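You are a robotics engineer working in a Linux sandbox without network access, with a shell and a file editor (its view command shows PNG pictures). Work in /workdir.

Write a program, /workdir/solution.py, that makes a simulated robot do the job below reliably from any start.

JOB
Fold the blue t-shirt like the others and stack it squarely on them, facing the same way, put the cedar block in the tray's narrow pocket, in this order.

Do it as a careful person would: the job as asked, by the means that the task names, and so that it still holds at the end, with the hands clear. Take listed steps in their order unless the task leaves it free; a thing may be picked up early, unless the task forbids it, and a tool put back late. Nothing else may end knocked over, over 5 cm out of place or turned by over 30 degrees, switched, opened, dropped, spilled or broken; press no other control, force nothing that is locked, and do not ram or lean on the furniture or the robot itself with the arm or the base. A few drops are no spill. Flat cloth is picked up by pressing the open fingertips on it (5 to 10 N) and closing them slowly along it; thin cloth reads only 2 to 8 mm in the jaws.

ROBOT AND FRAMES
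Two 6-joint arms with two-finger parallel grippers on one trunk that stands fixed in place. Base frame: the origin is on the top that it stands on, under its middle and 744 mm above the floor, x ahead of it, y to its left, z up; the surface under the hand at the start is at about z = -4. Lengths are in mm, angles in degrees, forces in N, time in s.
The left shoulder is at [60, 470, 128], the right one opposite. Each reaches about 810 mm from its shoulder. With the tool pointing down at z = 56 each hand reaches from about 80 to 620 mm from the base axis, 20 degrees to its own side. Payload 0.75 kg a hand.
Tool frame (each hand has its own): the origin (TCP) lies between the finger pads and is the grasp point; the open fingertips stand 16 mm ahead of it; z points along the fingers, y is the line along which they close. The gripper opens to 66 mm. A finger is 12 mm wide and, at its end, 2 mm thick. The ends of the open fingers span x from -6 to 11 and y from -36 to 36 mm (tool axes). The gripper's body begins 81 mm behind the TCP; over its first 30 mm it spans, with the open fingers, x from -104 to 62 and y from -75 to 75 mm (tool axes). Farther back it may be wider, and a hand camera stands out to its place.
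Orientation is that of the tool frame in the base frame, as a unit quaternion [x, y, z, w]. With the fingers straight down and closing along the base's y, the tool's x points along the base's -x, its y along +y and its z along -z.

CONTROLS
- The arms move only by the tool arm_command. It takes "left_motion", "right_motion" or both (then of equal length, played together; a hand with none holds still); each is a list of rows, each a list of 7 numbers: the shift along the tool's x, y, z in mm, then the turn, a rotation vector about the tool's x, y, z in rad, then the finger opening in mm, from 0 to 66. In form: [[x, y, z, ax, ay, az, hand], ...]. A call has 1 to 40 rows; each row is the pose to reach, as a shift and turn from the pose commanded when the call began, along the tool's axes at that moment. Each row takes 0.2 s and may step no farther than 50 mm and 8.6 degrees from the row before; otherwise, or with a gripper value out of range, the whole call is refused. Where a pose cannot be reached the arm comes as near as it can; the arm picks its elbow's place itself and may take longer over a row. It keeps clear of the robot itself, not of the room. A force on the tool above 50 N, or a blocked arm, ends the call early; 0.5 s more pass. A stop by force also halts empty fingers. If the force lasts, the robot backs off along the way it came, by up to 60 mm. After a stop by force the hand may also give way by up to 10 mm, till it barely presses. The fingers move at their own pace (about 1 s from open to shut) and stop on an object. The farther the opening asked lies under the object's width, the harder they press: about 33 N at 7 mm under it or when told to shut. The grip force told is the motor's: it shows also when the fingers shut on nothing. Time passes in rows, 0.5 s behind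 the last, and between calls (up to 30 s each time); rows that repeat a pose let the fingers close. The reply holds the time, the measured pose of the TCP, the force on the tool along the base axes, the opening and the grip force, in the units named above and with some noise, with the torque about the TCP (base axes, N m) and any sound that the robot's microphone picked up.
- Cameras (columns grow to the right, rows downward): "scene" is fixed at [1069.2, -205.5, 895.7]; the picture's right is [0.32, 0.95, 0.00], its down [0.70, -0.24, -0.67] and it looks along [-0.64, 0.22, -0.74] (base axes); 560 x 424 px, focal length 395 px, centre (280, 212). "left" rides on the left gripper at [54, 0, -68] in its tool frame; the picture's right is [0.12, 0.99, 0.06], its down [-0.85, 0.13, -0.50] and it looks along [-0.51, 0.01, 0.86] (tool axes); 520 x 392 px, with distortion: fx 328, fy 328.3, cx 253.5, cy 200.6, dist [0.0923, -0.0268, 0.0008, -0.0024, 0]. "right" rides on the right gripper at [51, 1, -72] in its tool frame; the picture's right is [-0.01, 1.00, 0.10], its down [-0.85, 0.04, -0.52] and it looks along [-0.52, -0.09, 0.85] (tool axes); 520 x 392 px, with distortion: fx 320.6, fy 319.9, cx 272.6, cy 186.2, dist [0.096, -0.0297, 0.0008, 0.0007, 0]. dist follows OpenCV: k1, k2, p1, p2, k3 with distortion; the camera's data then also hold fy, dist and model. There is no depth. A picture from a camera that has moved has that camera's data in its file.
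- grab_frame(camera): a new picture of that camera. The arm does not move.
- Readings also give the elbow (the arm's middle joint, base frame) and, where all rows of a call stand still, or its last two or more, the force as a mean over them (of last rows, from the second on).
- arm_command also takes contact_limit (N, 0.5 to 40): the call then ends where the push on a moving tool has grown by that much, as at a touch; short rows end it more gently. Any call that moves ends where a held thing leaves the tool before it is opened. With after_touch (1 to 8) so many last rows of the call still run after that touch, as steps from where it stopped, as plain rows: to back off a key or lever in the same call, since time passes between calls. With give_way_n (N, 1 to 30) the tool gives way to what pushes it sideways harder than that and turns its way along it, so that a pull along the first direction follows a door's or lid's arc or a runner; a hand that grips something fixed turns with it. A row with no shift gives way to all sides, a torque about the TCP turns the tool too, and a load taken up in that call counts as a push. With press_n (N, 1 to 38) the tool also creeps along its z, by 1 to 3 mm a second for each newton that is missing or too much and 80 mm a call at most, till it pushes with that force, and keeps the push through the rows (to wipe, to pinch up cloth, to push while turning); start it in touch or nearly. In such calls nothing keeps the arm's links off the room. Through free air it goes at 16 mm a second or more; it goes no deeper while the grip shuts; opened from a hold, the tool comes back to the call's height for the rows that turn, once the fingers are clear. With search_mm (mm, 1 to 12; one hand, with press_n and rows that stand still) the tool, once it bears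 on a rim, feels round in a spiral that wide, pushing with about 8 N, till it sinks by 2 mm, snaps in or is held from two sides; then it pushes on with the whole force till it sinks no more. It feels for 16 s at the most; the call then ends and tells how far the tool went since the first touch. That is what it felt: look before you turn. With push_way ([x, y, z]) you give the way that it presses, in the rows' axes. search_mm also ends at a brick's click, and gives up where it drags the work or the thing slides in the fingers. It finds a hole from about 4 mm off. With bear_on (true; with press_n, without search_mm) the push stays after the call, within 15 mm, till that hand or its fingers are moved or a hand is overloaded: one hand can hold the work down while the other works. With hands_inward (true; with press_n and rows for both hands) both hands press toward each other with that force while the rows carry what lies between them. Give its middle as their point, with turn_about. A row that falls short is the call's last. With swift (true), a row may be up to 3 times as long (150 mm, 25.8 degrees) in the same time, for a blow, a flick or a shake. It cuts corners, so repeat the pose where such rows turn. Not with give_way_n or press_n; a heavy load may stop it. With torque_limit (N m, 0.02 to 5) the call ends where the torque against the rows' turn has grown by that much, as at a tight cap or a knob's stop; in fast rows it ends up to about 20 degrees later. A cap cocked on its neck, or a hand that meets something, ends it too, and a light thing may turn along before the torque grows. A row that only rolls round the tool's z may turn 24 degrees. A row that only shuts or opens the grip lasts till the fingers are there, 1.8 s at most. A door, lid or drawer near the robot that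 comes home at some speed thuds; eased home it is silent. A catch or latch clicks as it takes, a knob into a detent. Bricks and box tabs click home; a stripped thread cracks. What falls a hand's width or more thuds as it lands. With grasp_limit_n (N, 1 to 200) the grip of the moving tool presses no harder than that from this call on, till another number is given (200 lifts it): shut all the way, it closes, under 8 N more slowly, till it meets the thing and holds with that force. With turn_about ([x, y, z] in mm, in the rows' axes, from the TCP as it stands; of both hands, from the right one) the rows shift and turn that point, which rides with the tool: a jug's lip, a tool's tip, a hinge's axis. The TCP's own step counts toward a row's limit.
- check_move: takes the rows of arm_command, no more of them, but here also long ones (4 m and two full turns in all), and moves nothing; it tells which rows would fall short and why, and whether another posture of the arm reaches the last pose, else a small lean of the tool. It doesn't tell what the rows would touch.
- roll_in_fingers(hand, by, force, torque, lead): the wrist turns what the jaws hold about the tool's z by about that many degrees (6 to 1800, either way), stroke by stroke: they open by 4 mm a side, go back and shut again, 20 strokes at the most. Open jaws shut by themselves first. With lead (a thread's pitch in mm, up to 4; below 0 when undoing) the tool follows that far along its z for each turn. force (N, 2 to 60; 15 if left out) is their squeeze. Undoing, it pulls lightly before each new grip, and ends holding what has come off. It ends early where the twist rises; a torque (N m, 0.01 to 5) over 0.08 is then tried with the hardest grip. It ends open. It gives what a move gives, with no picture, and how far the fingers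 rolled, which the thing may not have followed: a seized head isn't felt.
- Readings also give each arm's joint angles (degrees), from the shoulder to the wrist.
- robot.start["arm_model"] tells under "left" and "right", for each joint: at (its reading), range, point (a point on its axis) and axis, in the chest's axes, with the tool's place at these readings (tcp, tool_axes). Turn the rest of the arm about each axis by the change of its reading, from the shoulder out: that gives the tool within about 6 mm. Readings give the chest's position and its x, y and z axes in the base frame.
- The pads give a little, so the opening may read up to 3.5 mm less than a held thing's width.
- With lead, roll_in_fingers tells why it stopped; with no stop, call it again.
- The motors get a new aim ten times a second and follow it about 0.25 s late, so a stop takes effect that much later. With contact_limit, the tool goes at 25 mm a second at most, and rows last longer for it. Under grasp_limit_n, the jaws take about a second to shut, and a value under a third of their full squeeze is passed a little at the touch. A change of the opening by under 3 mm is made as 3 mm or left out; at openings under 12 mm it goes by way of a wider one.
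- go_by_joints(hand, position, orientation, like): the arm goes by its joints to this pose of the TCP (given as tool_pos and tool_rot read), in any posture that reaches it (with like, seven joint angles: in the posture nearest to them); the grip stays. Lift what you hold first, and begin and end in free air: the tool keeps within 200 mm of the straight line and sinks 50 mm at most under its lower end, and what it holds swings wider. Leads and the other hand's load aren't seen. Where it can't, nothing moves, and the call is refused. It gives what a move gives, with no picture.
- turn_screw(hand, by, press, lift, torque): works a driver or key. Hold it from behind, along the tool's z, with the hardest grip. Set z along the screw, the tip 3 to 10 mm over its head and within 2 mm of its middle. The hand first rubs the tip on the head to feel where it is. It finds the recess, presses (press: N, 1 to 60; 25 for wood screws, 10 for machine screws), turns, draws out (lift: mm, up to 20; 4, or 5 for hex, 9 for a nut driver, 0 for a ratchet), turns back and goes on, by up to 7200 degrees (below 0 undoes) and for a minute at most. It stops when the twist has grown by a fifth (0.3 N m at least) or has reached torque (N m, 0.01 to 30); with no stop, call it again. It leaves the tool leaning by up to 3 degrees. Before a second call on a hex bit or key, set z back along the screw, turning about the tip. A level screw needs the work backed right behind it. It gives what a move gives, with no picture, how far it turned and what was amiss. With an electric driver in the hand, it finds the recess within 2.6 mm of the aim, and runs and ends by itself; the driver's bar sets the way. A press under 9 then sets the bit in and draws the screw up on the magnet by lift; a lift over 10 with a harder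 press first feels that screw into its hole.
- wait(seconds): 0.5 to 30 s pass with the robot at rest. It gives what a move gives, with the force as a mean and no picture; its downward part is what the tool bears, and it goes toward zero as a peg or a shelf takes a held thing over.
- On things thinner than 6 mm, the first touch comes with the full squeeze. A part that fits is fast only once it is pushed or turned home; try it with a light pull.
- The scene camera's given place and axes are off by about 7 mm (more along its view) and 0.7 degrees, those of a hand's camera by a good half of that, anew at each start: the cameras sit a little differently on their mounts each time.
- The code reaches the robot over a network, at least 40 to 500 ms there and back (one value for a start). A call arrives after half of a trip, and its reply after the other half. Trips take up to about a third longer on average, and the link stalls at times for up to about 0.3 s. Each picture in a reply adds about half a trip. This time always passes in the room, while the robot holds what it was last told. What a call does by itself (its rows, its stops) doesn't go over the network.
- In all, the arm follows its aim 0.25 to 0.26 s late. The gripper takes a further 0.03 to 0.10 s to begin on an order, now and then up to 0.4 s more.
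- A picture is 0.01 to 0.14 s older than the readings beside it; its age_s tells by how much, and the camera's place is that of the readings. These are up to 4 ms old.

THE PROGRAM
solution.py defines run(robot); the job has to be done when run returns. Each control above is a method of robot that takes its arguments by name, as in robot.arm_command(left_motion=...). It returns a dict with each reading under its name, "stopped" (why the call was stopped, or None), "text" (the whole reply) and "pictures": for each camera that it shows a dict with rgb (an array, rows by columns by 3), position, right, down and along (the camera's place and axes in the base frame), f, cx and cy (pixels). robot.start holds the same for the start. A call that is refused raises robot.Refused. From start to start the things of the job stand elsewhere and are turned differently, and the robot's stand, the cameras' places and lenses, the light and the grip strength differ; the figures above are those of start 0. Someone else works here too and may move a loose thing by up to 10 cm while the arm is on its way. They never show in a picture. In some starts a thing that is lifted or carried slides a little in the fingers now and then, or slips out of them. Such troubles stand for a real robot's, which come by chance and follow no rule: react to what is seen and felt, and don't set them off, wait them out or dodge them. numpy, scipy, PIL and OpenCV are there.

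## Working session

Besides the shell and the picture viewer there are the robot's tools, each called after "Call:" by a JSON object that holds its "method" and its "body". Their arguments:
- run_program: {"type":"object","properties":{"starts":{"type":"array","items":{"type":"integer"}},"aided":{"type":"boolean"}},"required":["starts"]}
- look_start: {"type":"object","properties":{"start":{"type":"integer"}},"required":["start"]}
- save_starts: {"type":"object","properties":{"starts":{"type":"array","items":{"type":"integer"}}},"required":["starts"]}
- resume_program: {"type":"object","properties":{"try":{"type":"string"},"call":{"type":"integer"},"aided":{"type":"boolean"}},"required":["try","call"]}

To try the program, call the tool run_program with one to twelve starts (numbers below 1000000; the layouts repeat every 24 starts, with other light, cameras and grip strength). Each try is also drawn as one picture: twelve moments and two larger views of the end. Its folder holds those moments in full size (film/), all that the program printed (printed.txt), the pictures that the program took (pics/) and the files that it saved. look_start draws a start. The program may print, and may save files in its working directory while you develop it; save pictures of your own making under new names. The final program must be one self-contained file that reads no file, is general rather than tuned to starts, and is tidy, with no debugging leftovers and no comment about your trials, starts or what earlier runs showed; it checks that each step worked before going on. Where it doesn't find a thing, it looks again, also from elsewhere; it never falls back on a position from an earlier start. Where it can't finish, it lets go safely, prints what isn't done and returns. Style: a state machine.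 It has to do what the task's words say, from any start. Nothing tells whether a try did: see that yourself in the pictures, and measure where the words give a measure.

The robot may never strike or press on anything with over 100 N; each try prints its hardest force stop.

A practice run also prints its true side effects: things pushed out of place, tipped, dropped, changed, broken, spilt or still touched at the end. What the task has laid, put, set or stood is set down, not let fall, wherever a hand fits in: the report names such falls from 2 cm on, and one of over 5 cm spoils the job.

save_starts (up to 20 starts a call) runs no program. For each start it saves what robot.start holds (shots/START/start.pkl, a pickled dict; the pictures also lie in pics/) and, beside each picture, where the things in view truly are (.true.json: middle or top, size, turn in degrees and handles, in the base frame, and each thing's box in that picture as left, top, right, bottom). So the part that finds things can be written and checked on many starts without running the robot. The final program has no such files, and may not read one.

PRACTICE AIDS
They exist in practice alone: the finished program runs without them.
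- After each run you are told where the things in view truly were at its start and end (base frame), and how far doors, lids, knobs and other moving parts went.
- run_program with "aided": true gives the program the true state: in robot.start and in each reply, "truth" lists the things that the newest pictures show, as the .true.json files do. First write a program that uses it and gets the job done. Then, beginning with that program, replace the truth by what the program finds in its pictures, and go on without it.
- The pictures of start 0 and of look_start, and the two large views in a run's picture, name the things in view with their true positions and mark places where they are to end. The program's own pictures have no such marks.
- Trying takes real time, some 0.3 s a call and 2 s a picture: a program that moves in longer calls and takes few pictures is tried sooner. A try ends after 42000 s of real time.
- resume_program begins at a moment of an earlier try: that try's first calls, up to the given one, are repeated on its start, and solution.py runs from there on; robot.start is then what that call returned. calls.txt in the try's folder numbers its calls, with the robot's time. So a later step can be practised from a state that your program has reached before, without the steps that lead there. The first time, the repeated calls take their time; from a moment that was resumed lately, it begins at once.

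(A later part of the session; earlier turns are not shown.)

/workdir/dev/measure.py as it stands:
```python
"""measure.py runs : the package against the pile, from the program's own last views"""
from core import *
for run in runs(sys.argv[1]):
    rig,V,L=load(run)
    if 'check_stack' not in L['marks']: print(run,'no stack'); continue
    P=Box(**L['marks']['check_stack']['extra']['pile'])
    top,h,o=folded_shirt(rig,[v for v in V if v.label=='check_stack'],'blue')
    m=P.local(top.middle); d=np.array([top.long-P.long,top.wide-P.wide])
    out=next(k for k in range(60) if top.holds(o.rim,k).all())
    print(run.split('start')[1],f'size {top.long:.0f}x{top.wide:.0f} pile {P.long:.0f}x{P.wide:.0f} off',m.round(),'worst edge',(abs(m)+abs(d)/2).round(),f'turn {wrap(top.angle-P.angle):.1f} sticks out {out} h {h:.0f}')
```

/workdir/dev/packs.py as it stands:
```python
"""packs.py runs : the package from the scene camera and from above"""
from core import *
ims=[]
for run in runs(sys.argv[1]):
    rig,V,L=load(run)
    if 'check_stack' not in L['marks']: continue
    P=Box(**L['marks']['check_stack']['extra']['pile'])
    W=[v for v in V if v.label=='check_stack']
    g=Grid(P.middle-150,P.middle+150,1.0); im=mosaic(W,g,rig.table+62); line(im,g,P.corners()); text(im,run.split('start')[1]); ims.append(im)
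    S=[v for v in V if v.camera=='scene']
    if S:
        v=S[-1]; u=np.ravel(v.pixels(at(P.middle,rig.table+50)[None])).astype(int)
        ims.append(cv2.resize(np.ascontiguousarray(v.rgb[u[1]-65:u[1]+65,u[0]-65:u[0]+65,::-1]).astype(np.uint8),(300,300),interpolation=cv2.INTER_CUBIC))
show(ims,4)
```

```bash
cd /workdir && cat src/[a-y]_*.py > solution.py; N=$(ls runs | tail -1 | cut -c1-3); echo $N; for f in runs/$N*/dev.txt; do echo $f; grep -a -A8 "press_n" $f | grep -a "^\[\|^    [lr] " | sed 's/rows=.*real=[0-9]*//; s/\[.*\] w=/ /; s/^\[[0-9]*\]//' | tr -s ' \n' ' ' | sed "s/\([a-z_]* {'press\)/\n\1/g"; echo; done; cd dev; python3 packs.py "${N}_*"; python3 measure.py "${N}_*"
```

```text
080
runs/080_start6038/dev.txt
 
draw_out {'press_n': 6.0} l 4.5 g=32.4 draw_out l 40.3 g=0.1 inspect l 66.0 g=0.0 r 66.0 g=0.1 inspect 
spread {'press_n': 6.0} l 3.2 g=32.8 r 4.0 g=33.1 spread l 36.1 g=0.0 r 35.8 g=0.0 inspect l 65.7 g=0.2 
lay_flat {'press_n': 6.0} l 2.3 g=33.3 r 2.7 g=32.6 lay_flat l 36.3 g=0.0 r 36.4 g=0.1 inspect l 66.0 g=0.1 
halve {'press_n': 6.0} l 6.1 g=4.0 r 2.9 g=32.7 halve {'grasp_limit_n': 16.0} l 3.8 g=17.3 halve l 35.6 g=0.0 r 36.4 g=0.0 
stack {'press_n': 7.0} l 3.4 g=32.8 r 4.8 g=6.0 stack {'grasp_limit_n': 16.0} r 4.0 g=17.6 stack l 2.9 g=33.1 r 3.6 g=17.5 stack 
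runs/080_start6045/dev.txt
 
draw_out {'press_n': 6.0} l 4.3 g=25.8 draw_out l 40.0 g=0.0 inspect l 64.0 g=0.1 r 66.0 g=0.0 inspect 
spread {'press_n': 6.0} l 3.4 g=24.0 r 8.0 g=9.5 spread {'grasp_limit_n': 16.0} r 7.0 g=18.2 spread l 36.4 g=0.0 r 35.5 g=0.1 
lay_flat {'press_n': 6.0} l 2.4 g=25.6 r 3.1 g=25.7 lay_flat l 36.4 g=0.0 r 35.9 g=0.1 inspect l 65.8 g=0.1 
halve {'press_n': 6.0} l 3.2 g=25.9 r 5.0 g=3.5 halve {'grasp_limit_n': 16.0} r 2.9 g=16.1 halve l 36.1 g=0.1 r 35.9 g=0.1 
stack {'press_n': 7.0} l 3.6 g=8.9 r 4.2 g=9.6 stack {'grasp_limit_n': 16.0} l 3.2 g=16.2 r 3.9 g=15.7 stack l 3.0 g=15.6 r 3.7 g=15.9 
runs/080_start6059/dev.txt
 
draw_out {'press_n': 6.0} l 3.3 g=33.0 draw_out l 40.3 g=0.0 inspect l 65.9 g=0.1 r 65.9 g=0.1 inspect 
spread {'press_n': 6.0} l 3.0 g=33.0 r 4.1 g=32.8 spread l 35.5 g=0.1 r 35.9 g=0.1 inspect l 65.9 g=0.1 
lay_flat {'press_n': 6.0} l 3.0 g=32.6 r 2.6 g=32.7 lay_flat l 35.5 g=0.0 r 36.3 g=0.0 inspect l 65.9 g=0.1 
halve {'press_n': 6.0} l 3.3 g=32.6 r 6.3 g=6.2 halve {'grasp_limit_n': 16.0} r 3.7 g=17.6 halve l 36.3 g=0.0 r 35.5 g=0.0 
stack {'press_n': 7.0} l 3.0 g=32.9 r 4.1 g=33.5 stack l 2.6 g=32.5 r 3.7 g=33.0 stack l 23.7 g=0.2 r 23.7 g=0.1 
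runs/080_start6066/dev.txt
 
draw_out {'press_n': 6.0} l 4.3 g=33.0 draw_out l 40.2 g=0.0 inspect l 65.9 g=0.0 r 65.9 g=0.0 inspect 
spread {'press_n': 6.0} l 2.9 g=33.2 r 6.0 g=5.9 spread {'grasp_limit_n': 16.0} r 4.8 g=17.3 spread l 35.8 g=0.0 r 35.6 g=0.0 
lay_flat {'press_n': 6.0} l 2.7 g=32.9 r 2.5 g=33.2 lay_flat l 36.4 g=0.1 r 36.3 g=0.1 inspect l 65.7 g=0.1 
halve {'press_n': 6.0} l 5.9 g=6.0 r 6.4 g=4.7 halve {'grasp_limit_n': 16.0} l 4.1 g=17.9 r 4.1 g=17.8 halve l 35.7 g=0.1 r 35.8 g=0.1 
stack {'press_n': 7.0} l 6.9 g=20.5 r 5.5 g=13.7 stack l 6.4 g=19.0 r 4.1 g=32.6 stack l 24.4 g=0.1 r 24.1 g=0.1 
6038 size 214x183 pile 216x179 off [1. 2.] worst edge [2. 3.] turn -5.4 sticks out 3 h 70
6045 size 205x180 pile 214x180 off [-7. -1.] worst edge [12.  1.] turn -0.2 sticks out 4 h 74
6059 size 202x181 pile 214x177 off [-6. -4.] worst edge [12.  6.] turn -2.1 sticks out 7 h 74
6066 size 215x183 pile 215x181 off [-5. -3.] worst edge [5. 4.] turn -1.9 sticks out 8 h 68
```

View /workdir/tmp/v.png

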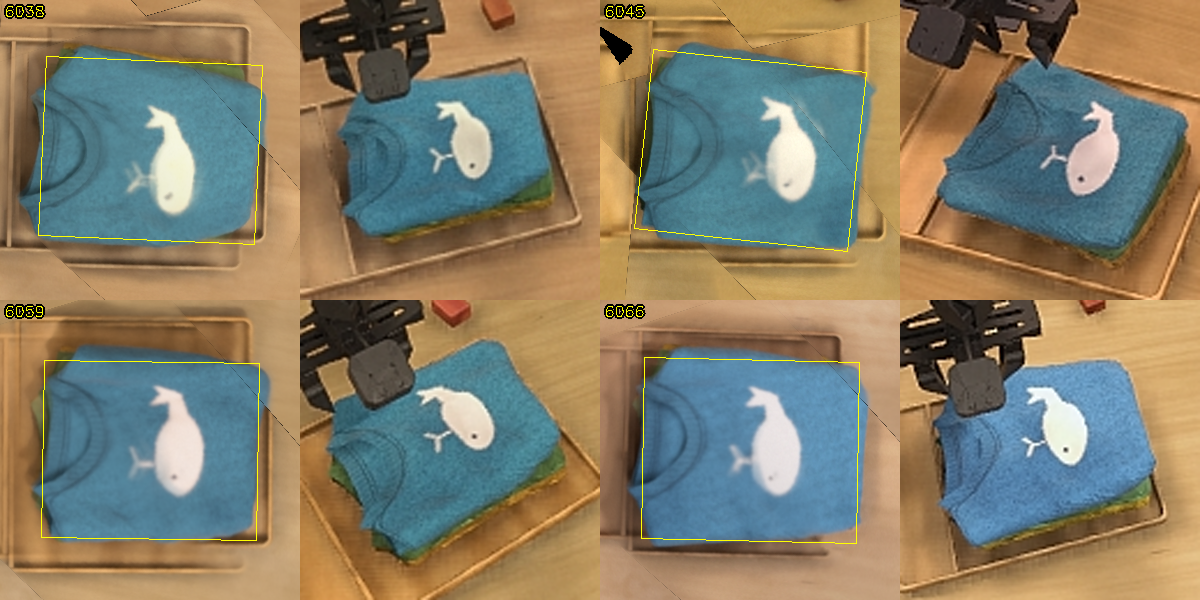

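```bash
cd /workdir && cat src/[a-y]_*.py > /tmp/check.py && cmp /tmp/check.py solution.py && echo same; wc solution.py; awk 'length>125' solution.py; cat dev/replay.py; ls runs | tail -8
```

```text
same
 1406  8335 68714 solution.py
"""replay.py runs : runs a plain run's own solution.py against its saved pictures and an ideal arm; writes dev.txt and log.pkl"""
import sys,pickle,os,glob,json,numpy as np,types
from PIL import Image
from scipy.spatial.transform import Rotation as Rot
def axes(p):
    u,_,v=np.linalg.svd(np.stack([p['right'],p['down'],p['along']],1)); return u@v
class End(BaseException): pass
class Fake:
    class Refused(Exception): pass
    def __init__(s,run,G):
        s.G=G; s.run=run; n=run.split('start')[-1]
        s.start=pickle.load(open(f'/workdir/shots/{n}/start.pkl','rb')); s.cur={k:v for k,v in s.start.items() if k!='pictures'}; s.cur['text']=''; s.n=0
        s.calls=[l.split() for l in open(run+'/calls.txt')]; s.mount={}
        s.files=dict(zip([int(c[0]) for c in s.calls if c[3]=='grab_frame'],sorted(glob.glob(run+'/pics/*.json'))[3:]))
        s.said=[l.strip() for l in open(run+'/printed.txt')]
        for h in('left','right'):
            R=Rot.from_quat(s.start[h+'_tool_rot']).as_matrix(); p=s.start['pictures'][h]
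            s.mount[h]=R.T@(np.array(p['position'])-s.start[h+'_tool_pos']),R.T@axes(p)
    def step(s,name):
        s.n+=1
        if s.n>len(s.calls) or s.calls[s.n-1][3]!=name: print('diverged at',s.n,name); raise End
        s.cur['time']=s.calls[s.n-1][1]
    def pic(s,n,h):
        f=s.files[n][:-5]
        if f.endswith(h): return dict(json.load(open(f+'.json')),rgb=np.array(Image.open(f+'.png').convert('RGB')))
    def grab_frame(s,camera):
        s.step('grab_frame'); p=s.pic(s.n,camera)
        if p is None: print('diverged at picture',s.n); raise End
        return dict(s.cur,pictures={camera:p})
    def check_move(s,**k):
        s.step('check_move'); return dict(text='short' if s.calls[s.n][3]=='check_move' else 'ok')
    def settle(s):
        k=s.n
        while k<len(s.calls) and s.calls[k][3]=='grab_frame':
            k+=1
            for h in('left','right'):
                p=s.pic(k,h)
                if p:
                    R=axes(p)@s.mount[h][1].T; s.cur[h+'_tool_pos']=np.array(p['position'])-R@s.mount[h][0]; s.cur[h+'_tool_rot']=Rot.from_matrix(R).as_quat()
        return dict(s.cur)
    def go_by_joints(s,hand,position,orientation,like):
        s.step('go_by_joints'); s.cur[hand+'_tool_pos']=position; s.cur[hand+'_tool_rot']=orientation; return s.settle()
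    def arm_command(s,**kw):
        s.step('arm_command'); import inspect
        names=[f.function for f in inspect.stack(0)]
        for h in('left','right'):
            rows=kw.get(h+'_motion')
            if not rows: continue
            a=s.rig().arms[h]; o,F=a.command; r=np.array(rows[-1]); G=s.G
            q=G['joints_of'](h,o+F@r[:3],F@Rot.from_rotvec(r[3:6]).as_matrix()); p,R=G['pose_of'](h,q+a.lag(q))
            least=30 if {'take_block','set_block_down'}&set(names) else 3
            if s.n in EMPTY: least=0
            if 'slide_tray' in names:
                rest=[c[3] for c in s.calls[s.n:]]+['grab_frame']
                if rest[:rest.index('grab_frame')].count('arm_command')>3: least=7
            s.cur[h+'_tool_pos']=p; s.cur[h+'_tool_rot']=Rot.from_matrix(R).as_quat(); s.cur[h+'_grip_width']=max(r[6],least)
        return s.settle()
EMPTY=[int(x) for x in sys.argv[2:]]
for run in sorted(glob.glob('/workdir/runs/'+sys.argv[1])):
    os.chdir(run); m=types.ModuleType('sol'); sys.modules['sol']=m; G=vars(m)
    exec(compile(open('solution.py').read()+open('/workdir/dev/harness.py').read()+'STARTS={}\nRESUME=None\n'+open('/workdir/dev/probe.py').read().replace('finally: T.save()\n    setattr','finally: pass\n    setattr').replace('T.attach(job.rig)','T.attach(job.rig); robot.rig=lambda: job.rig'),'sol','exec'),G)
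    print(run); F=Fake(run,G)
    def slide(rig,tray,goal,hold):
        while F.calls[F.n+2][3]!='grab_frame': F.n+=1; rig.robot.n+=1
        a=rig.right; a.pose=a.reachable(G['own_side'](rig,'right',*G['REST'])); a.command=a.command_for(a.pose)
    G['slide_tray']=slide
    try: G['run'](F)
    except End: pass
075_start6066
077_start6066
078_start6066
079_start6066
080_start6038
080_start6045
080_start6059
080_start6066
```

```bash
cd /workdir && cat src/h_hands.py src/j_job.py
```

```text
# ---------------------------------------------------------------- handling

BLOCK_HOLD = WALL_HOLD = 8.0
SLACK_SQUEEZE, CLOTH_SQUEEZE, FULL_SQUEEZE = 11.0, 16.0, 200.0
BASE_ROOM = 195.0
ARM_PLATE = Box(shoulder("right")[:2], 0.0, 210.0, 210.0)


@dataclass(frozen=True)
class Nip:
    """Where and how a hand takes up cloth; it shifts by sweep as it shuts."""
    place: np.ndarray
    yaw: float
    slant: float = 0.0
    bank: float = 0.0
    opening: float = 36.0
    sweep: np.ndarray = field(default_factory=lambda: np.zeros(2))


def pinch(rig, outline, nips, press=6.0, flat=True):
    """Takes up the cloth with a nip for each hand.

    On flat cloth a close view corrects the places. A hand that has just missed aims farther from the edge.
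    """
    low = {side: rig.arms[side].level(rig.spot(nip.place, 11), WIDE, nip.yaw, nip.slant, nip.bank)
           for side, nip in nips.items()}
    rig.move({side: [pose.shifted(z=130), pose.shifted(z=45)] for side, pose in low.items()}, grasp_limit_n=FULL_SQUEEZE)
    for side, nip in nips.items():
        seen = flat * shift_seen(rig, rig.look(side), outline, nip.place)
        deeper = 5 * min(rig.arms[side].misses, 3) * outline.inward(nip.place)
        low[side] = low[side].shifted(seen + deeper).but(grip=nip.opening)
    rig.move({side: [pose.shifted(z=z) for z in (40, 30, 20)] for side, pose in low.items()})
    rig.move({side: [pose] for side, pose in low.items()}, pace=15)
    parts = [0.0] * 5 + ([0.25, 0.5, 0.7, 1.0] if any(nip.sweep.any() for nip in nips.values()) else [1.0])
    rig.move({side: [pose.blend(pose.shifted(nips[side].sweep).but(grip=0.0), part) for part in parts]
              for side, pose in low.items()}, press_n=press)
    empty = [side for side in nips if rig.arms[side].opening < 1.0]
    for side in nips:
        rig.arms[side].misses = rig.arms[side].misses + 1 if side in empty else 0
    if empty:
        raise Trouble(f"the {' and '.join(empty)} hand did not catch the cloth")
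    # The fingers stop short on a soft bunch, unless they are told a force to hold it with.
    slack = {side: [rig.arms[side].pose] * 3 for side in nips if rig.arms[side].squeeze < SLACK_SQUEEZE}
    if slack:
        rig.move(slack, trim=False, grasp_limit_n=CLOTH_SQUEEZE)


def side_nips(body, edges):
    """Nips just inside a point on each side edge of the shirt."""
    return {side: Nip(edge - 15 * SIGN[side] * body.across, body.angle - 90 * SIGN[side]) for side, edge in edges.items()}


def hand_span(rig):
    return length(rig.left.tip - rig.right.tip)


def carry(rig, path, span):
    """Takes the cloth between both hands along a path of (middle, height, heading) and lets go at its end."""
    ways = {}
    for side in SIDES:
        way = [Pose(rig.spot(middle + SIGN[side] * span / 2 * toward(angle + 90), height), angle - 90 * SIGN[side], 0.0)
               for middle, height, angle in path]
        ways[side] = way + [way[-1].but(grip=36.0), way[-1].but(grip=36.0).shifted(z=80)]
    rig.move(ways, pace=44, trim=False)


def stroke(end, angle, stations):
    """A path for carry through stations of (distance from end along angle, height)."""
    return [(end + ahead * toward(angle), height, angle) for ahead, height in stations]


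def block_grips(rig, side, view, block):
    """Ways to grip the block, best first: by its ends, square to it, upright, and with room for the fingers."""
    grips, away = [], outward(side, block.middle)
    for angle, size, other in (block.angle, block.long, block.wide), (block.angle + 90, block.wide, block.long):
        crowded = crowding(rig, view, block, angle, size)
        for askew, slant, tilt in product((0, -12, 12, -24, 24), (0, 12, 24), (0, 12)):
            yaw = wrap(angle + 90, away, 180) + askew
            opening = min(size + other * abs(np.radians(askew)) + 20, WIDE)
            pose = Pose(rig.spot(block.middle, BLOCK_HOLD), yaw, opening, -slant * toward(yaw) - tilt * toward(away))
            grips.append((300 * crowded - size + 2 * abs(askew) + slant + 1.5 * tilt, pose))
    return [pose for _, pose in sorted(grips, key=lambda grip: grip[0])]


def take_block(rig, side, near):
    """Grips the block that lies near a place."""
    for _ in range(2):
        block, view = see_block(rig, side, near)
        near = block.middle
    for low in block_grips(rig, side, view, block):
        if rig.is_clear(side, [low.shifted(z=z) for z in (120, 45, 0)]):
            break
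    else:
        raise Trouble("the hand cannot get at the block")
    rig.move({side: [low.shifted(z=z).but(grip=WIDE) for z in (120, 45)]}, grasp_limit_n=FULL_SQUEEZE)
    shift = block_near(rig, rig.look(side), near).middle - near
    if length(shift) > 10:
        raise Trouble("the block does not lie where it was seen")
    low = low.shifted(shift)
    rig.move({side: [low.shifted(z=30), low]}, pace=12)
    rig.move({side: [low.but(grip=0.0)]})
    if not 16 < rig.arms[side].opening < 52:
        raise Trouble("the block is not in the fingers")


def set_block_down(rig, side, route, yaw, lift, floor=0.0):
    """Carries the block low along a route and sets it down at its end."""
    def hold(xy, height):
        inward = shoulder(side)[:2] - xy
        return Pose(rig.spot(xy, BLOCK_HOLD + height), yaw, 0.0, 0.45 * max(BASE_ROOM - length(inward), 0.0) * unit(inward))

    arm = rig.arms[side]
    end, opening = hold(route[-1], floor), min(arm.opening + 16, WIDE)
    rig.move({side: [arm.pose.shifted(z=lift), *(hold(xy, lift) for xy in np.linspace(*route, 5))]}, pace=30)
    if arm.opening < 15:
        raise Trouble("the block has left the fingers")
    rig.move({side: [arm.pose, end]}, pace=8)
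    rig.move({side: [end.but(grip=opening), end.but(grip=opening).shifted(z=50)]}, pace=25)


def tray_path(tray, goal):
    """The tray's places on its way to goal, bowed forward as far as it takes to pass the arm's base."""
    def bowed(bow):
        return [replace(tray, middle=tray.middle + part * (goal.middle - tray.middle) + [bow * np.sin(np.pi * part), 0],
                        angle=tray.angle + min(1.15 * part, 1.0) * (goal.angle - tray.angle))
                for part in np.linspace(0.05, 1.0, 20)]

    def passes(path):
        rims = [np.linspace(box.corners(), np.roll(box.corners(), 1, 0)) for box in path[2:-3]]
        return not ARM_PLATE.holds(np.array(rims), 18).any()

    return next(filter(passes, map(bowed, range(0, 130, 10))), bowed(0))


def wall_hold(rig, tray, twist, aside, height=WALL_HOLD, grip=0.0):
    """The right hand on the pocket's outer wall, at aside from its middle."""
    return Pose(rig.spot(tray.point(-tray.long / 2, aside), height), tray.angle + twist, grip,
                0.15 * aside * toward(tray.angle - 90))


def take_tray(rig, tray, goal):
    """Grips the pocket's outer wall in a way that suits the goal too; gives the tray and that hold."""
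    twist = min((-90, 90), key=lambda twist: max(abs(box.angle + twist - outward("right", box.point(-box.long / 2)))
                                                 for box in (tray, goal)))
    holds = [(twist, aside) for aside in (0, -20, 20, -45, 45, -70, 70, -92, 92)]
    hold = next((hold for hold in holds if rig.is_clear("right", [wall_hold(rig, box, *hold) for box in (tray, goal)])),
                holds[0])
    rig.move({"right": [wall_hold(rig, tray, *hold, height, WIDE) for height in (150, 100)]}, grasp_limit_n=FULL_SQUEEZE)
    walls, tray = fit_tray(rig, [rig.look("right")], tray, np.arange(-3, 4), 10, [1.0])
    if walls < 0.3:
        raise Trouble("the tray does not stand where it was seen")
    rig.move({"right": [wall_hold(rig, tray, *hold, height, 36.0) for height in (70, 50, 30)]})
    rig.move({"right": [wall_hold(rig, tray, *hold, grip=grip) for grip in (36.0, 0.0)]}, pace=15)
    if not 2.0 < rig.right.opening < 10.0:
        raise Trouble("the tray's wall is not in the fingers")
    return tray, hold


def guide_tray(rig, hold, places):
    """Takes the tray through places with its held end raised, then grips it anew, since the wall creeps in the jaws."""
    poses = [rig.right.pose] + [wall_hold(rig, box, *hold) for box in places]
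    # The soft arm bears down as it pushes outward, so it is held higher there.
    pushes = [max(unit((pose.tip - last.tip)[:2]) @ toward(outward("right", pose.tip[:2])), 0.0)
              for last, pose in zip(poses, poses[1:])]
    way, end = [pose.shifted(z=3 + 6 * push) for pose, push in zip(poses[1:], pushes)], poses[-1]
    rig.move({"right": way + [end.shifted(z=2)]}, pace=25, trim=False)
    rig.move({"right": [end.but(grip=22.0), end]}, trim=False)
    if rig.right.opening < 2.0:
        raise Trouble("the tray's wall has left the fingers")


def line_up_tray(rig, hold, place, opening):
    """A tray that lags behind the turn pries the jaws past opening; strokes along its length bring it in line."""
    def beside(ahead):
        return replace(place, middle=place.point(ahead))

    reach = next((ahead for ahead in (-70, -55, -40, 60)
                  if beside(ahead).corners()[:, 0].min() > ARM_PLATE.corners()[:, 0].max() + 20
                  and rig.is_clear("right", [wall_hold(rig, beside(ahead), *hold)])), 0)
    for _ in range(10):
        if reach and rig.right.opening > opening:
            guide_tray(rig, hold, [beside(part * reach) for part in (0.1, 0.4, 0.7, 1.0, 0.9, 0.6, 0.3, 0.0)])


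def slide_tray(rig, tray, goal, hold):
    """Slides the held tray over the table to goal, leg by leg, and lets go."""
    wall, path = min(rig.right.opening, WALL_SHARE * tray.long), tray_path(tray, goal)
    for leg, play in (path[:5], 4.0), (path[5:10], 4.0), (path[10:15], 4.0), (path[15:], 0.7):
        guide_tray(rig, hold, leg)
        line_up_tray(rig, hold, leg[-1], wall + play)
    rig.move({"right": [wall_hold(rig, goal, *hold, height, 30.0) for height in (WALL_HOLD, 120)]})


def let_go(rig):
    """Sets down whatever the hands hold, opens them and takes them away."""
    mishaps = Trouble, rig.robot.Refused
    lower = {side: [arm.pose.but(tip=rig.spot(arm.pose.tip[:2], 10))] for side, arm in rig.arms.items()
             if arm.pose.grip < 1.0 < arm.opening and arm.pose.tip[2] > rig.table + 20}
    if lower:
        with suppress(*mishaps):
            rig.move(lower, pace=20, contact_limit=18)
    for side, arm in rig.arms.items():
        pose = arm.pose.but(grip=min(arm.opening + 25, WIDE))
        with suppress(*mishaps):
            rig.move({side: [pose, pose.shifted(z=max(rig.table + 150 - pose.tip[2], 0))]})
    for side in SIDES:
        with suppress(*mishaps):
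            rest(rig, side)


# ---------------------------------------------------------------- the job

BLOCK_PARK = np.array([135.0, -85.0])
DRAW_END = np.array([340.0, -40.0])
SPREAD_END, SLEEVE_SPAN = np.array([470.0, 150.0]), 440.0
HEM_END, HEM_ANGLE = np.array([140.0, 140.0]), -10.0
FOLD_END, FOLD_ANGLE = np.array([230.0, 210.0]), -45.0
FOLD_LINE, FOLD_ROOM = 221.5, 170.0
TRAY_STAND, TRAY_ANGLE = np.array([330.0, -240.0]), 90.0

SHIRT_GOAL = "the blue shirt is not folded squarely on the pile"
BLOCK_GOAL = "the cedar block is not in the tray's narrow pocket"
TRAY_GOAL = "the tray is not back in its place"


class Job:
    """Each state does one step, checks it, and names the next state."""

    TRIES = {"gauge": 2, "survey": 3, "park_block": 6, "inspect": 20, "draw_out": 4, "spread": 3, "lay_flat": 5,
             "halve": 3, "fetch_tray": 8, "stack": 3, "smooth": 3, "check_stack": 2, "return_tray": 8,
             "place_block": 6}

    def __init__(self, robot):
        self.rig = Rig(robot)
        self.undone = {SHIRT_GOAL, BLOCK_GOAL}
        self.shirt = self.block = self.tray = self.home = self.pile = self.pile_height = None
        self.stacked, self.searched = False, []

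    def run(self):
        state, tries = "gauge", Counter()
        while state != "done":
            tries[state, self.stacked] += 1
            if tries[state, self.stacked] > self.TRIES[state]:
                state = self.instead_of(state)
                continue
            try:
                state = getattr(self, state)()
            except (Trouble, self.rig.robot.Refused) as trouble:
                print(f"{state}: {trouble}")
                let_go(self.rig)
                state = "inspect" if state in ("spread", "lay_flat", "halve", "stack") else state
        print("Not done: " + "; ".join(sorted(self.undone)) if self.undone else "Done.")

    def instead_of(self, state):
        """Where to go on when a state has used up its tries."""
        if state == "park_block" and not self.stacked:
            return "draw_out"
        if state == "return_tray":
            return "place_block" if self.stacked else "done"
        return "return_tray" if TRAY_GOAL in self.undone and state != "place_block" else "done"

    def gauge(self):
        """Learns from the table's grain where the hands truly are and how high the table is."""
        rig, views = self.rig, []
        for side in SIDES:
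            rig.swing(side, own_side(rig, side, *REST))
        for side in SIDES:
            for pose in GAUGE_POSES:
                rig.move({side: [own_side(rig, side, *pose)]}, pace=46, trim=False)
                views.append(rig.look(side))
            rest(rig, side)
        if calibrate(rig, views) > 2.0:
            raise Trouble("the hands' views of the table do not agree")
        return "survey"

    def survey(self):
        self.see_tray()
        return "park_block"

    def see_tray(self):
        """Measures the tray and the pile's top shirt, after a search if they are not where they last were."""
        rig, dye = self.rig, "blue" if self.stacked else "green"
        last, self.tray = self.tray, None
        guesses = [(last.middle, last.angle) if last else (search(rig, dye_outline, dye).middle - [30, 0], 0.0)]
        rest(rig, "left")
        views = look_at_tray(rig, *guesses[0])
        with suppress(Trouble if self.stacked else ()):
            top, height, _ = folded_shirt(rig, views, dye)
            guesses.append((top.point(30), wrap(top.angle + 180)))
        self.tray = find_tray(rig, views, guesses)
        if not self.stacked:
            self.pile, self.pile_height = top, height
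        return views

    def seek_block(self):
        """Where to look for the block: where it was last set down, or else where a search shows it."""
        last, self.block = self.block, None
        if last is None:
            last = search(self.rig, find_block, self.searched)
            self.searched.append(last.middle)
        return last.middle

    def park_block(self):
        """Takes the block out of the shirt's way, to where the right hand can reach it."""
        rig, near = self.rig, self.seek_block()
        side, other = SIDES if near[1] > -40 else SIDES[::-1]
        rest(rig, other)
        take_block(rig, side, near)
        route = [np.minimum(rig.arms[side].tip[:2], [230, 250]), BLOCK_PARK]
        set_block_down(rig, side, route, outward(side, BLOCK_PARK), 17)
        self.block, _ = see_block(rig, side, BLOCK_PARK)
        rest(rig, side)
        return "place_block" if self.stacked else "draw_out"

    def inspect(self):
        """Sees how far the shirt has come and picks the step that it needs."""
        self.shirt = None
        views = look_at_work(self.rig)
        try:
            self.shirt = shirt = find_shirt(self.rig, views)
        except Trouble:
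            return "draw_out"
        body = Body(shirt, FOLD_ANGLE, FOLD_ROOM)
        if abs(body.angle - FOLD_ANGLE) < 15 and 280 < body.width < 350 and body.waviness < 15 and 195 < body.long < 265:
            return "fetch_tray"
        body = Body(shirt, 0.0)
        if abs(body.angle) < 30 and 230 < body.width < 330 and body.waviness < 45 and shirt.area > 75000:
            chest = length(np.subtract(*body.sides(FOLD_LINE).values()))
            return "halve" if body.long > 380 and 285 < chest < 338 else "lay_flat"
        drawn_out = length(shirt.farthest(-90) - DRAW_END) < 220 and box_round(shirt.points).long > 320
        return "spread" if drawn_out else "draw_out"

    def draw_out(self):
        """Pulls the heap by the sleeve that sticks out on its right to between both hands."""
        rig = self.rig
        last, self.shirt = self.shirt, None
        middle = (last or search(rig, find_shirt)).middle
        rest(rig, "right")
        heap = find_shirt(rig, [look_at(rig, "left", middle, 260, yaw) for yaw in (70, -10, -70)])
        sleeve = heap.rim[np.linalg.norm(heap.rim - heap.middle + [15, -40], axis=1).argmax()]
        inward = heap.inward(sleeve)
        pinch(rig, heap, {"left": Nip(sleeve + 12 * inward, heading(-inward) - 25)}, flat=False)
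        end = Pose(rig.spot(DRAW_END, 8), -90.0, 0.0)
        rig.move({"left": [rig.left.pose.shifted(z=36), end.shifted(z=28), end, end.but(grip=40.0),
                           end.but(grip=40.0).shifted(z=128)]})
        return "inspect"

    def spread(self):
        """Lifts the shirt by both sleeves, so that it falls open, and lays it down with the hem toward the robot."""
        shirt = self.shirt
        drawn = length(shirt.farthest(-90) - DRAW_END) < 40
        right = shirt.farthest(heading(DRAW_END - shirt.middle) if drawn else wrap(box_round(shirt.points).angle, -90, 180))
        left = shirt.farthest(heading(shirt.middle - right) - 25)
        pinch(self.rig, shirt, {"right": Nip(right + 14 * shirt.inward(right), heading(shirt.inward(right))),
                                "left": Nip(left + 17 * shirt.inward(left), heading(shirt.inward(left)) + 35)})
        stations = [(-90, 190, 0), (-170, 385, 0), (-300, 385, -6), *[(-340, 375, -6)] * 3, (-310, 330, -6),
                    (-160, 170, -6), (-40, 60, -6), (0, 14, -6)]
        carry(self.rig, [(SPREAD_END + [ahead, 0], height, angle) for ahead, height, angle in stations], SLEEVE_SPAN)
        return "inspect"

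    def lay_flat(self):
        """Hangs the shirt from the corners of its hem and lays it down at full length."""
        rig, body = self.rig, Body(self.shirt, 0.0)
        pinch(rig, self.shirt, side_nips(body, {side: corner + 10 * body.along for side, corner in body.corners.items()}))
        stations = [(120, 170), (250, 430), *[(430, 450)] * 4, (400, 405), (100, 90), (0, 12)]
        carry(rig, stroke(HEM_END, HEM_ANGLE, stations), hand_span(rig) + 4)
        return "inspect"

    def halve(self):
        """Lifts the shirt across its middle and lays it down with the lower half underneath."""
        rig, body = self.rig, Body(self.shirt, 0.0)
        pinch(rig, self.shirt, side_nips(body, body.sides(FOLD_LINE)))
        stations = [(300, 270), (300, 265), (300, 260), (300, 260), (275, 235), (60, 45), (0, 12)]
        carry(rig, [(body.point(FOLD_LINE), 270, body.angle), *stroke(FOLD_END, FOLD_ANGLE, stations)], hand_span(rig) + 4)
        return "inspect"

    def move_tray(self, middle, angle, off, askew):
        """Slides the tray to a place, unless it is seen to stand there; tells whether it did."""
        self.see_tray()
        if length(self.tray.middle - middle) < off and abs(self.tray.angle - angle) < askew:
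            return False
        goal = replace(self.tray, middle=middle, angle=angle)
        tray, hold = take_tray(self.rig, self.tray, goal)
        self.home, self.tray = self.home or self.tray, goal
        self.undone.add(TRAY_GOAL)
        slide_tray(self.rig, tray, goal, hold)
        return True

    def fetch_tray(self):
        """Brings the pile within reach of both hands."""
        return "fetch_tray" if self.move_tray(TRAY_STAND, TRAY_ANGLE, 20, 8) else "stack"

    def stack(self):
        """Hangs the halved shirt along one side fold and lays it on the pile with both sides turned under."""
        rig, pile, slant = self.rig, self.pile, 18.0
        shirt = find_shirt(rig, look_at_work(rig))
        body = Body(shirt, FOLD_ANGLE, FOLD_ROOM)
        fold = body.point(15, 15 - pile.wide / 2)
        edge = shirt.edge(body.point(60, 10 - pile.wide / 2), body.along)
        if not 160 < length(edge - fold) < 225 or abs(body.angle - FOLD_ANGLE) > 20:
            return "inspect"
        # The right hand's outer finger starts on the bare table, so that it gathers the hem as well as the shoulder.
        # Where the edge slopes away, the hem lies hidden behind the shoulder, and the hand reaches farther in.
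        slope = (edge - shirt.edge(body.point(60, -30 - pile.wide / 2), body.along)) @ body.along
        inward, farther = toward(body.angle + 145), np.clip(0.7 * (slope - 10), 0, 8)
        nips = {"left": Nip(fold, body.angle, slant, opening=38.0),
                "right": Nip(edge + (14 + farther) * inward, body.angle + 55, bank=-7.0, opening=44 + 2 * farther,
                             sweep=(16 + farther) * inward)}
        pinch(rig, shirt, nips, press=7.0)
        start, reach = (rig.left.tip + rig.right.tip)[:2] / 2, (rig.right.tip - rig.left.tip)[:2]
        half = length(reach) / 2 + 1
        end = pile.point(11 - pile.long / 2 + half)

        def hands(middle, angle, floor, left, right, lean=0.0, grip=0.0):
            along, across = toward(angle), toward(angle + 90)
            return [Pose(rig.spot(middle - SIGN[side] * half * along + aside * across, floor + height),
                         angle + turned, grip, lean * across + SIGN[side] * slant * along)
                    for side, turned, (aside, height) in zip(SIDES, (0, 35), (left, right))]

        lift = [((30, 120), (30, 120)), ((60, 360), (60, 360))]
        lay = [((-90, 343), (-84, 343)), ((130, 123), (152, 130)), ((130, 123), (152, 130)), ((18, 103), (25, 114), 5),
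               ((-55, 53), (-45, 59), 10), ((-83, 21), (-66, 21), 12), ((-83, 25), (-66, 25), 12, 24.0),
               ((-92, 93), (-70, 93), 10, 24.0)]
        poses = ([hands(start, heading(reach), 0.0, *station) for station in lift]
                 + [hands(end, pile.angle, self.pile_height, *station) for station in lay])
        for part in (poses[:3], poses[3:]):
            rig.move(dict(zip(SIDES, zip(*part))), pace=44, trim=False)
        self.stacked = True
        return "smooth"

    def smooth(self):
        """Pats both side folds flat."""
        rig, pile = self.rig, self.pile
        rest(rig, "left")
        pats = [Pose(rig.spot(pile.point(*spot), self.pile_height + 8), pile.angle + 90, 56.0)
                for spot in ((55, 55), (-50, 55), (-50, -55), (55, -55))]
        rig.move({"right": [pat.shifted(z=z) for pat in pats for z in (65, 0, 0, 65)]}, pace=28, trim=False)
        return "check_stack"

    def check_stack(self):
        top, _, outline = folded_shirt(self.rig, self.see_tray(), "blue")
        edges = np.abs(self.pile.local(top.middle)) + np.abs([top.long - self.pile.long, top.wide - self.pile.wide]) / 2
        if edges.max() > 25 or abs(wrap(top.angle - self.pile.angle)) > 12 or not top.holds(outline.rim, 15).all():
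            raise Trouble("the shirt does not lie squarely on the pile")
        self.undone.discard(SHIRT_GOAL)
        return "return_tray"

    def return_tray(self):
        if self.home and self.move_tray(self.home.middle + [6, 0], self.home.angle, 24, 10):
            return "return_tray"
        self.undone.discard(TRAY_GOAL)
        return "place_block" if self.stacked else "done"

    def place_block(self):
        rig = self.rig
        if self.tray is None or self.block is None:
            self.see_tray()
        pocket, near = pocket_of(self.tray), self.seek_block()
        if near[1] > 40:
            return "park_block"
        rest(rig, "left")
        take_block(rig, "right", near)
        set_block_down(rig, "right", [pocket.point(110), pocket.middle], self.tray.angle, 30, TRAY_FLOOR)
        block, _ = see_block(rig, "right", pocket.middle, pocket)
        if not pocket.holds(block.corners(), 3).all():
            raise Trouble("the block does not lie within the pocket")
        self.undone.discard(BLOCK_GOAL)
        rest(rig, "right")
        return "done"


def run(robot):
    Job(robot).run()
```

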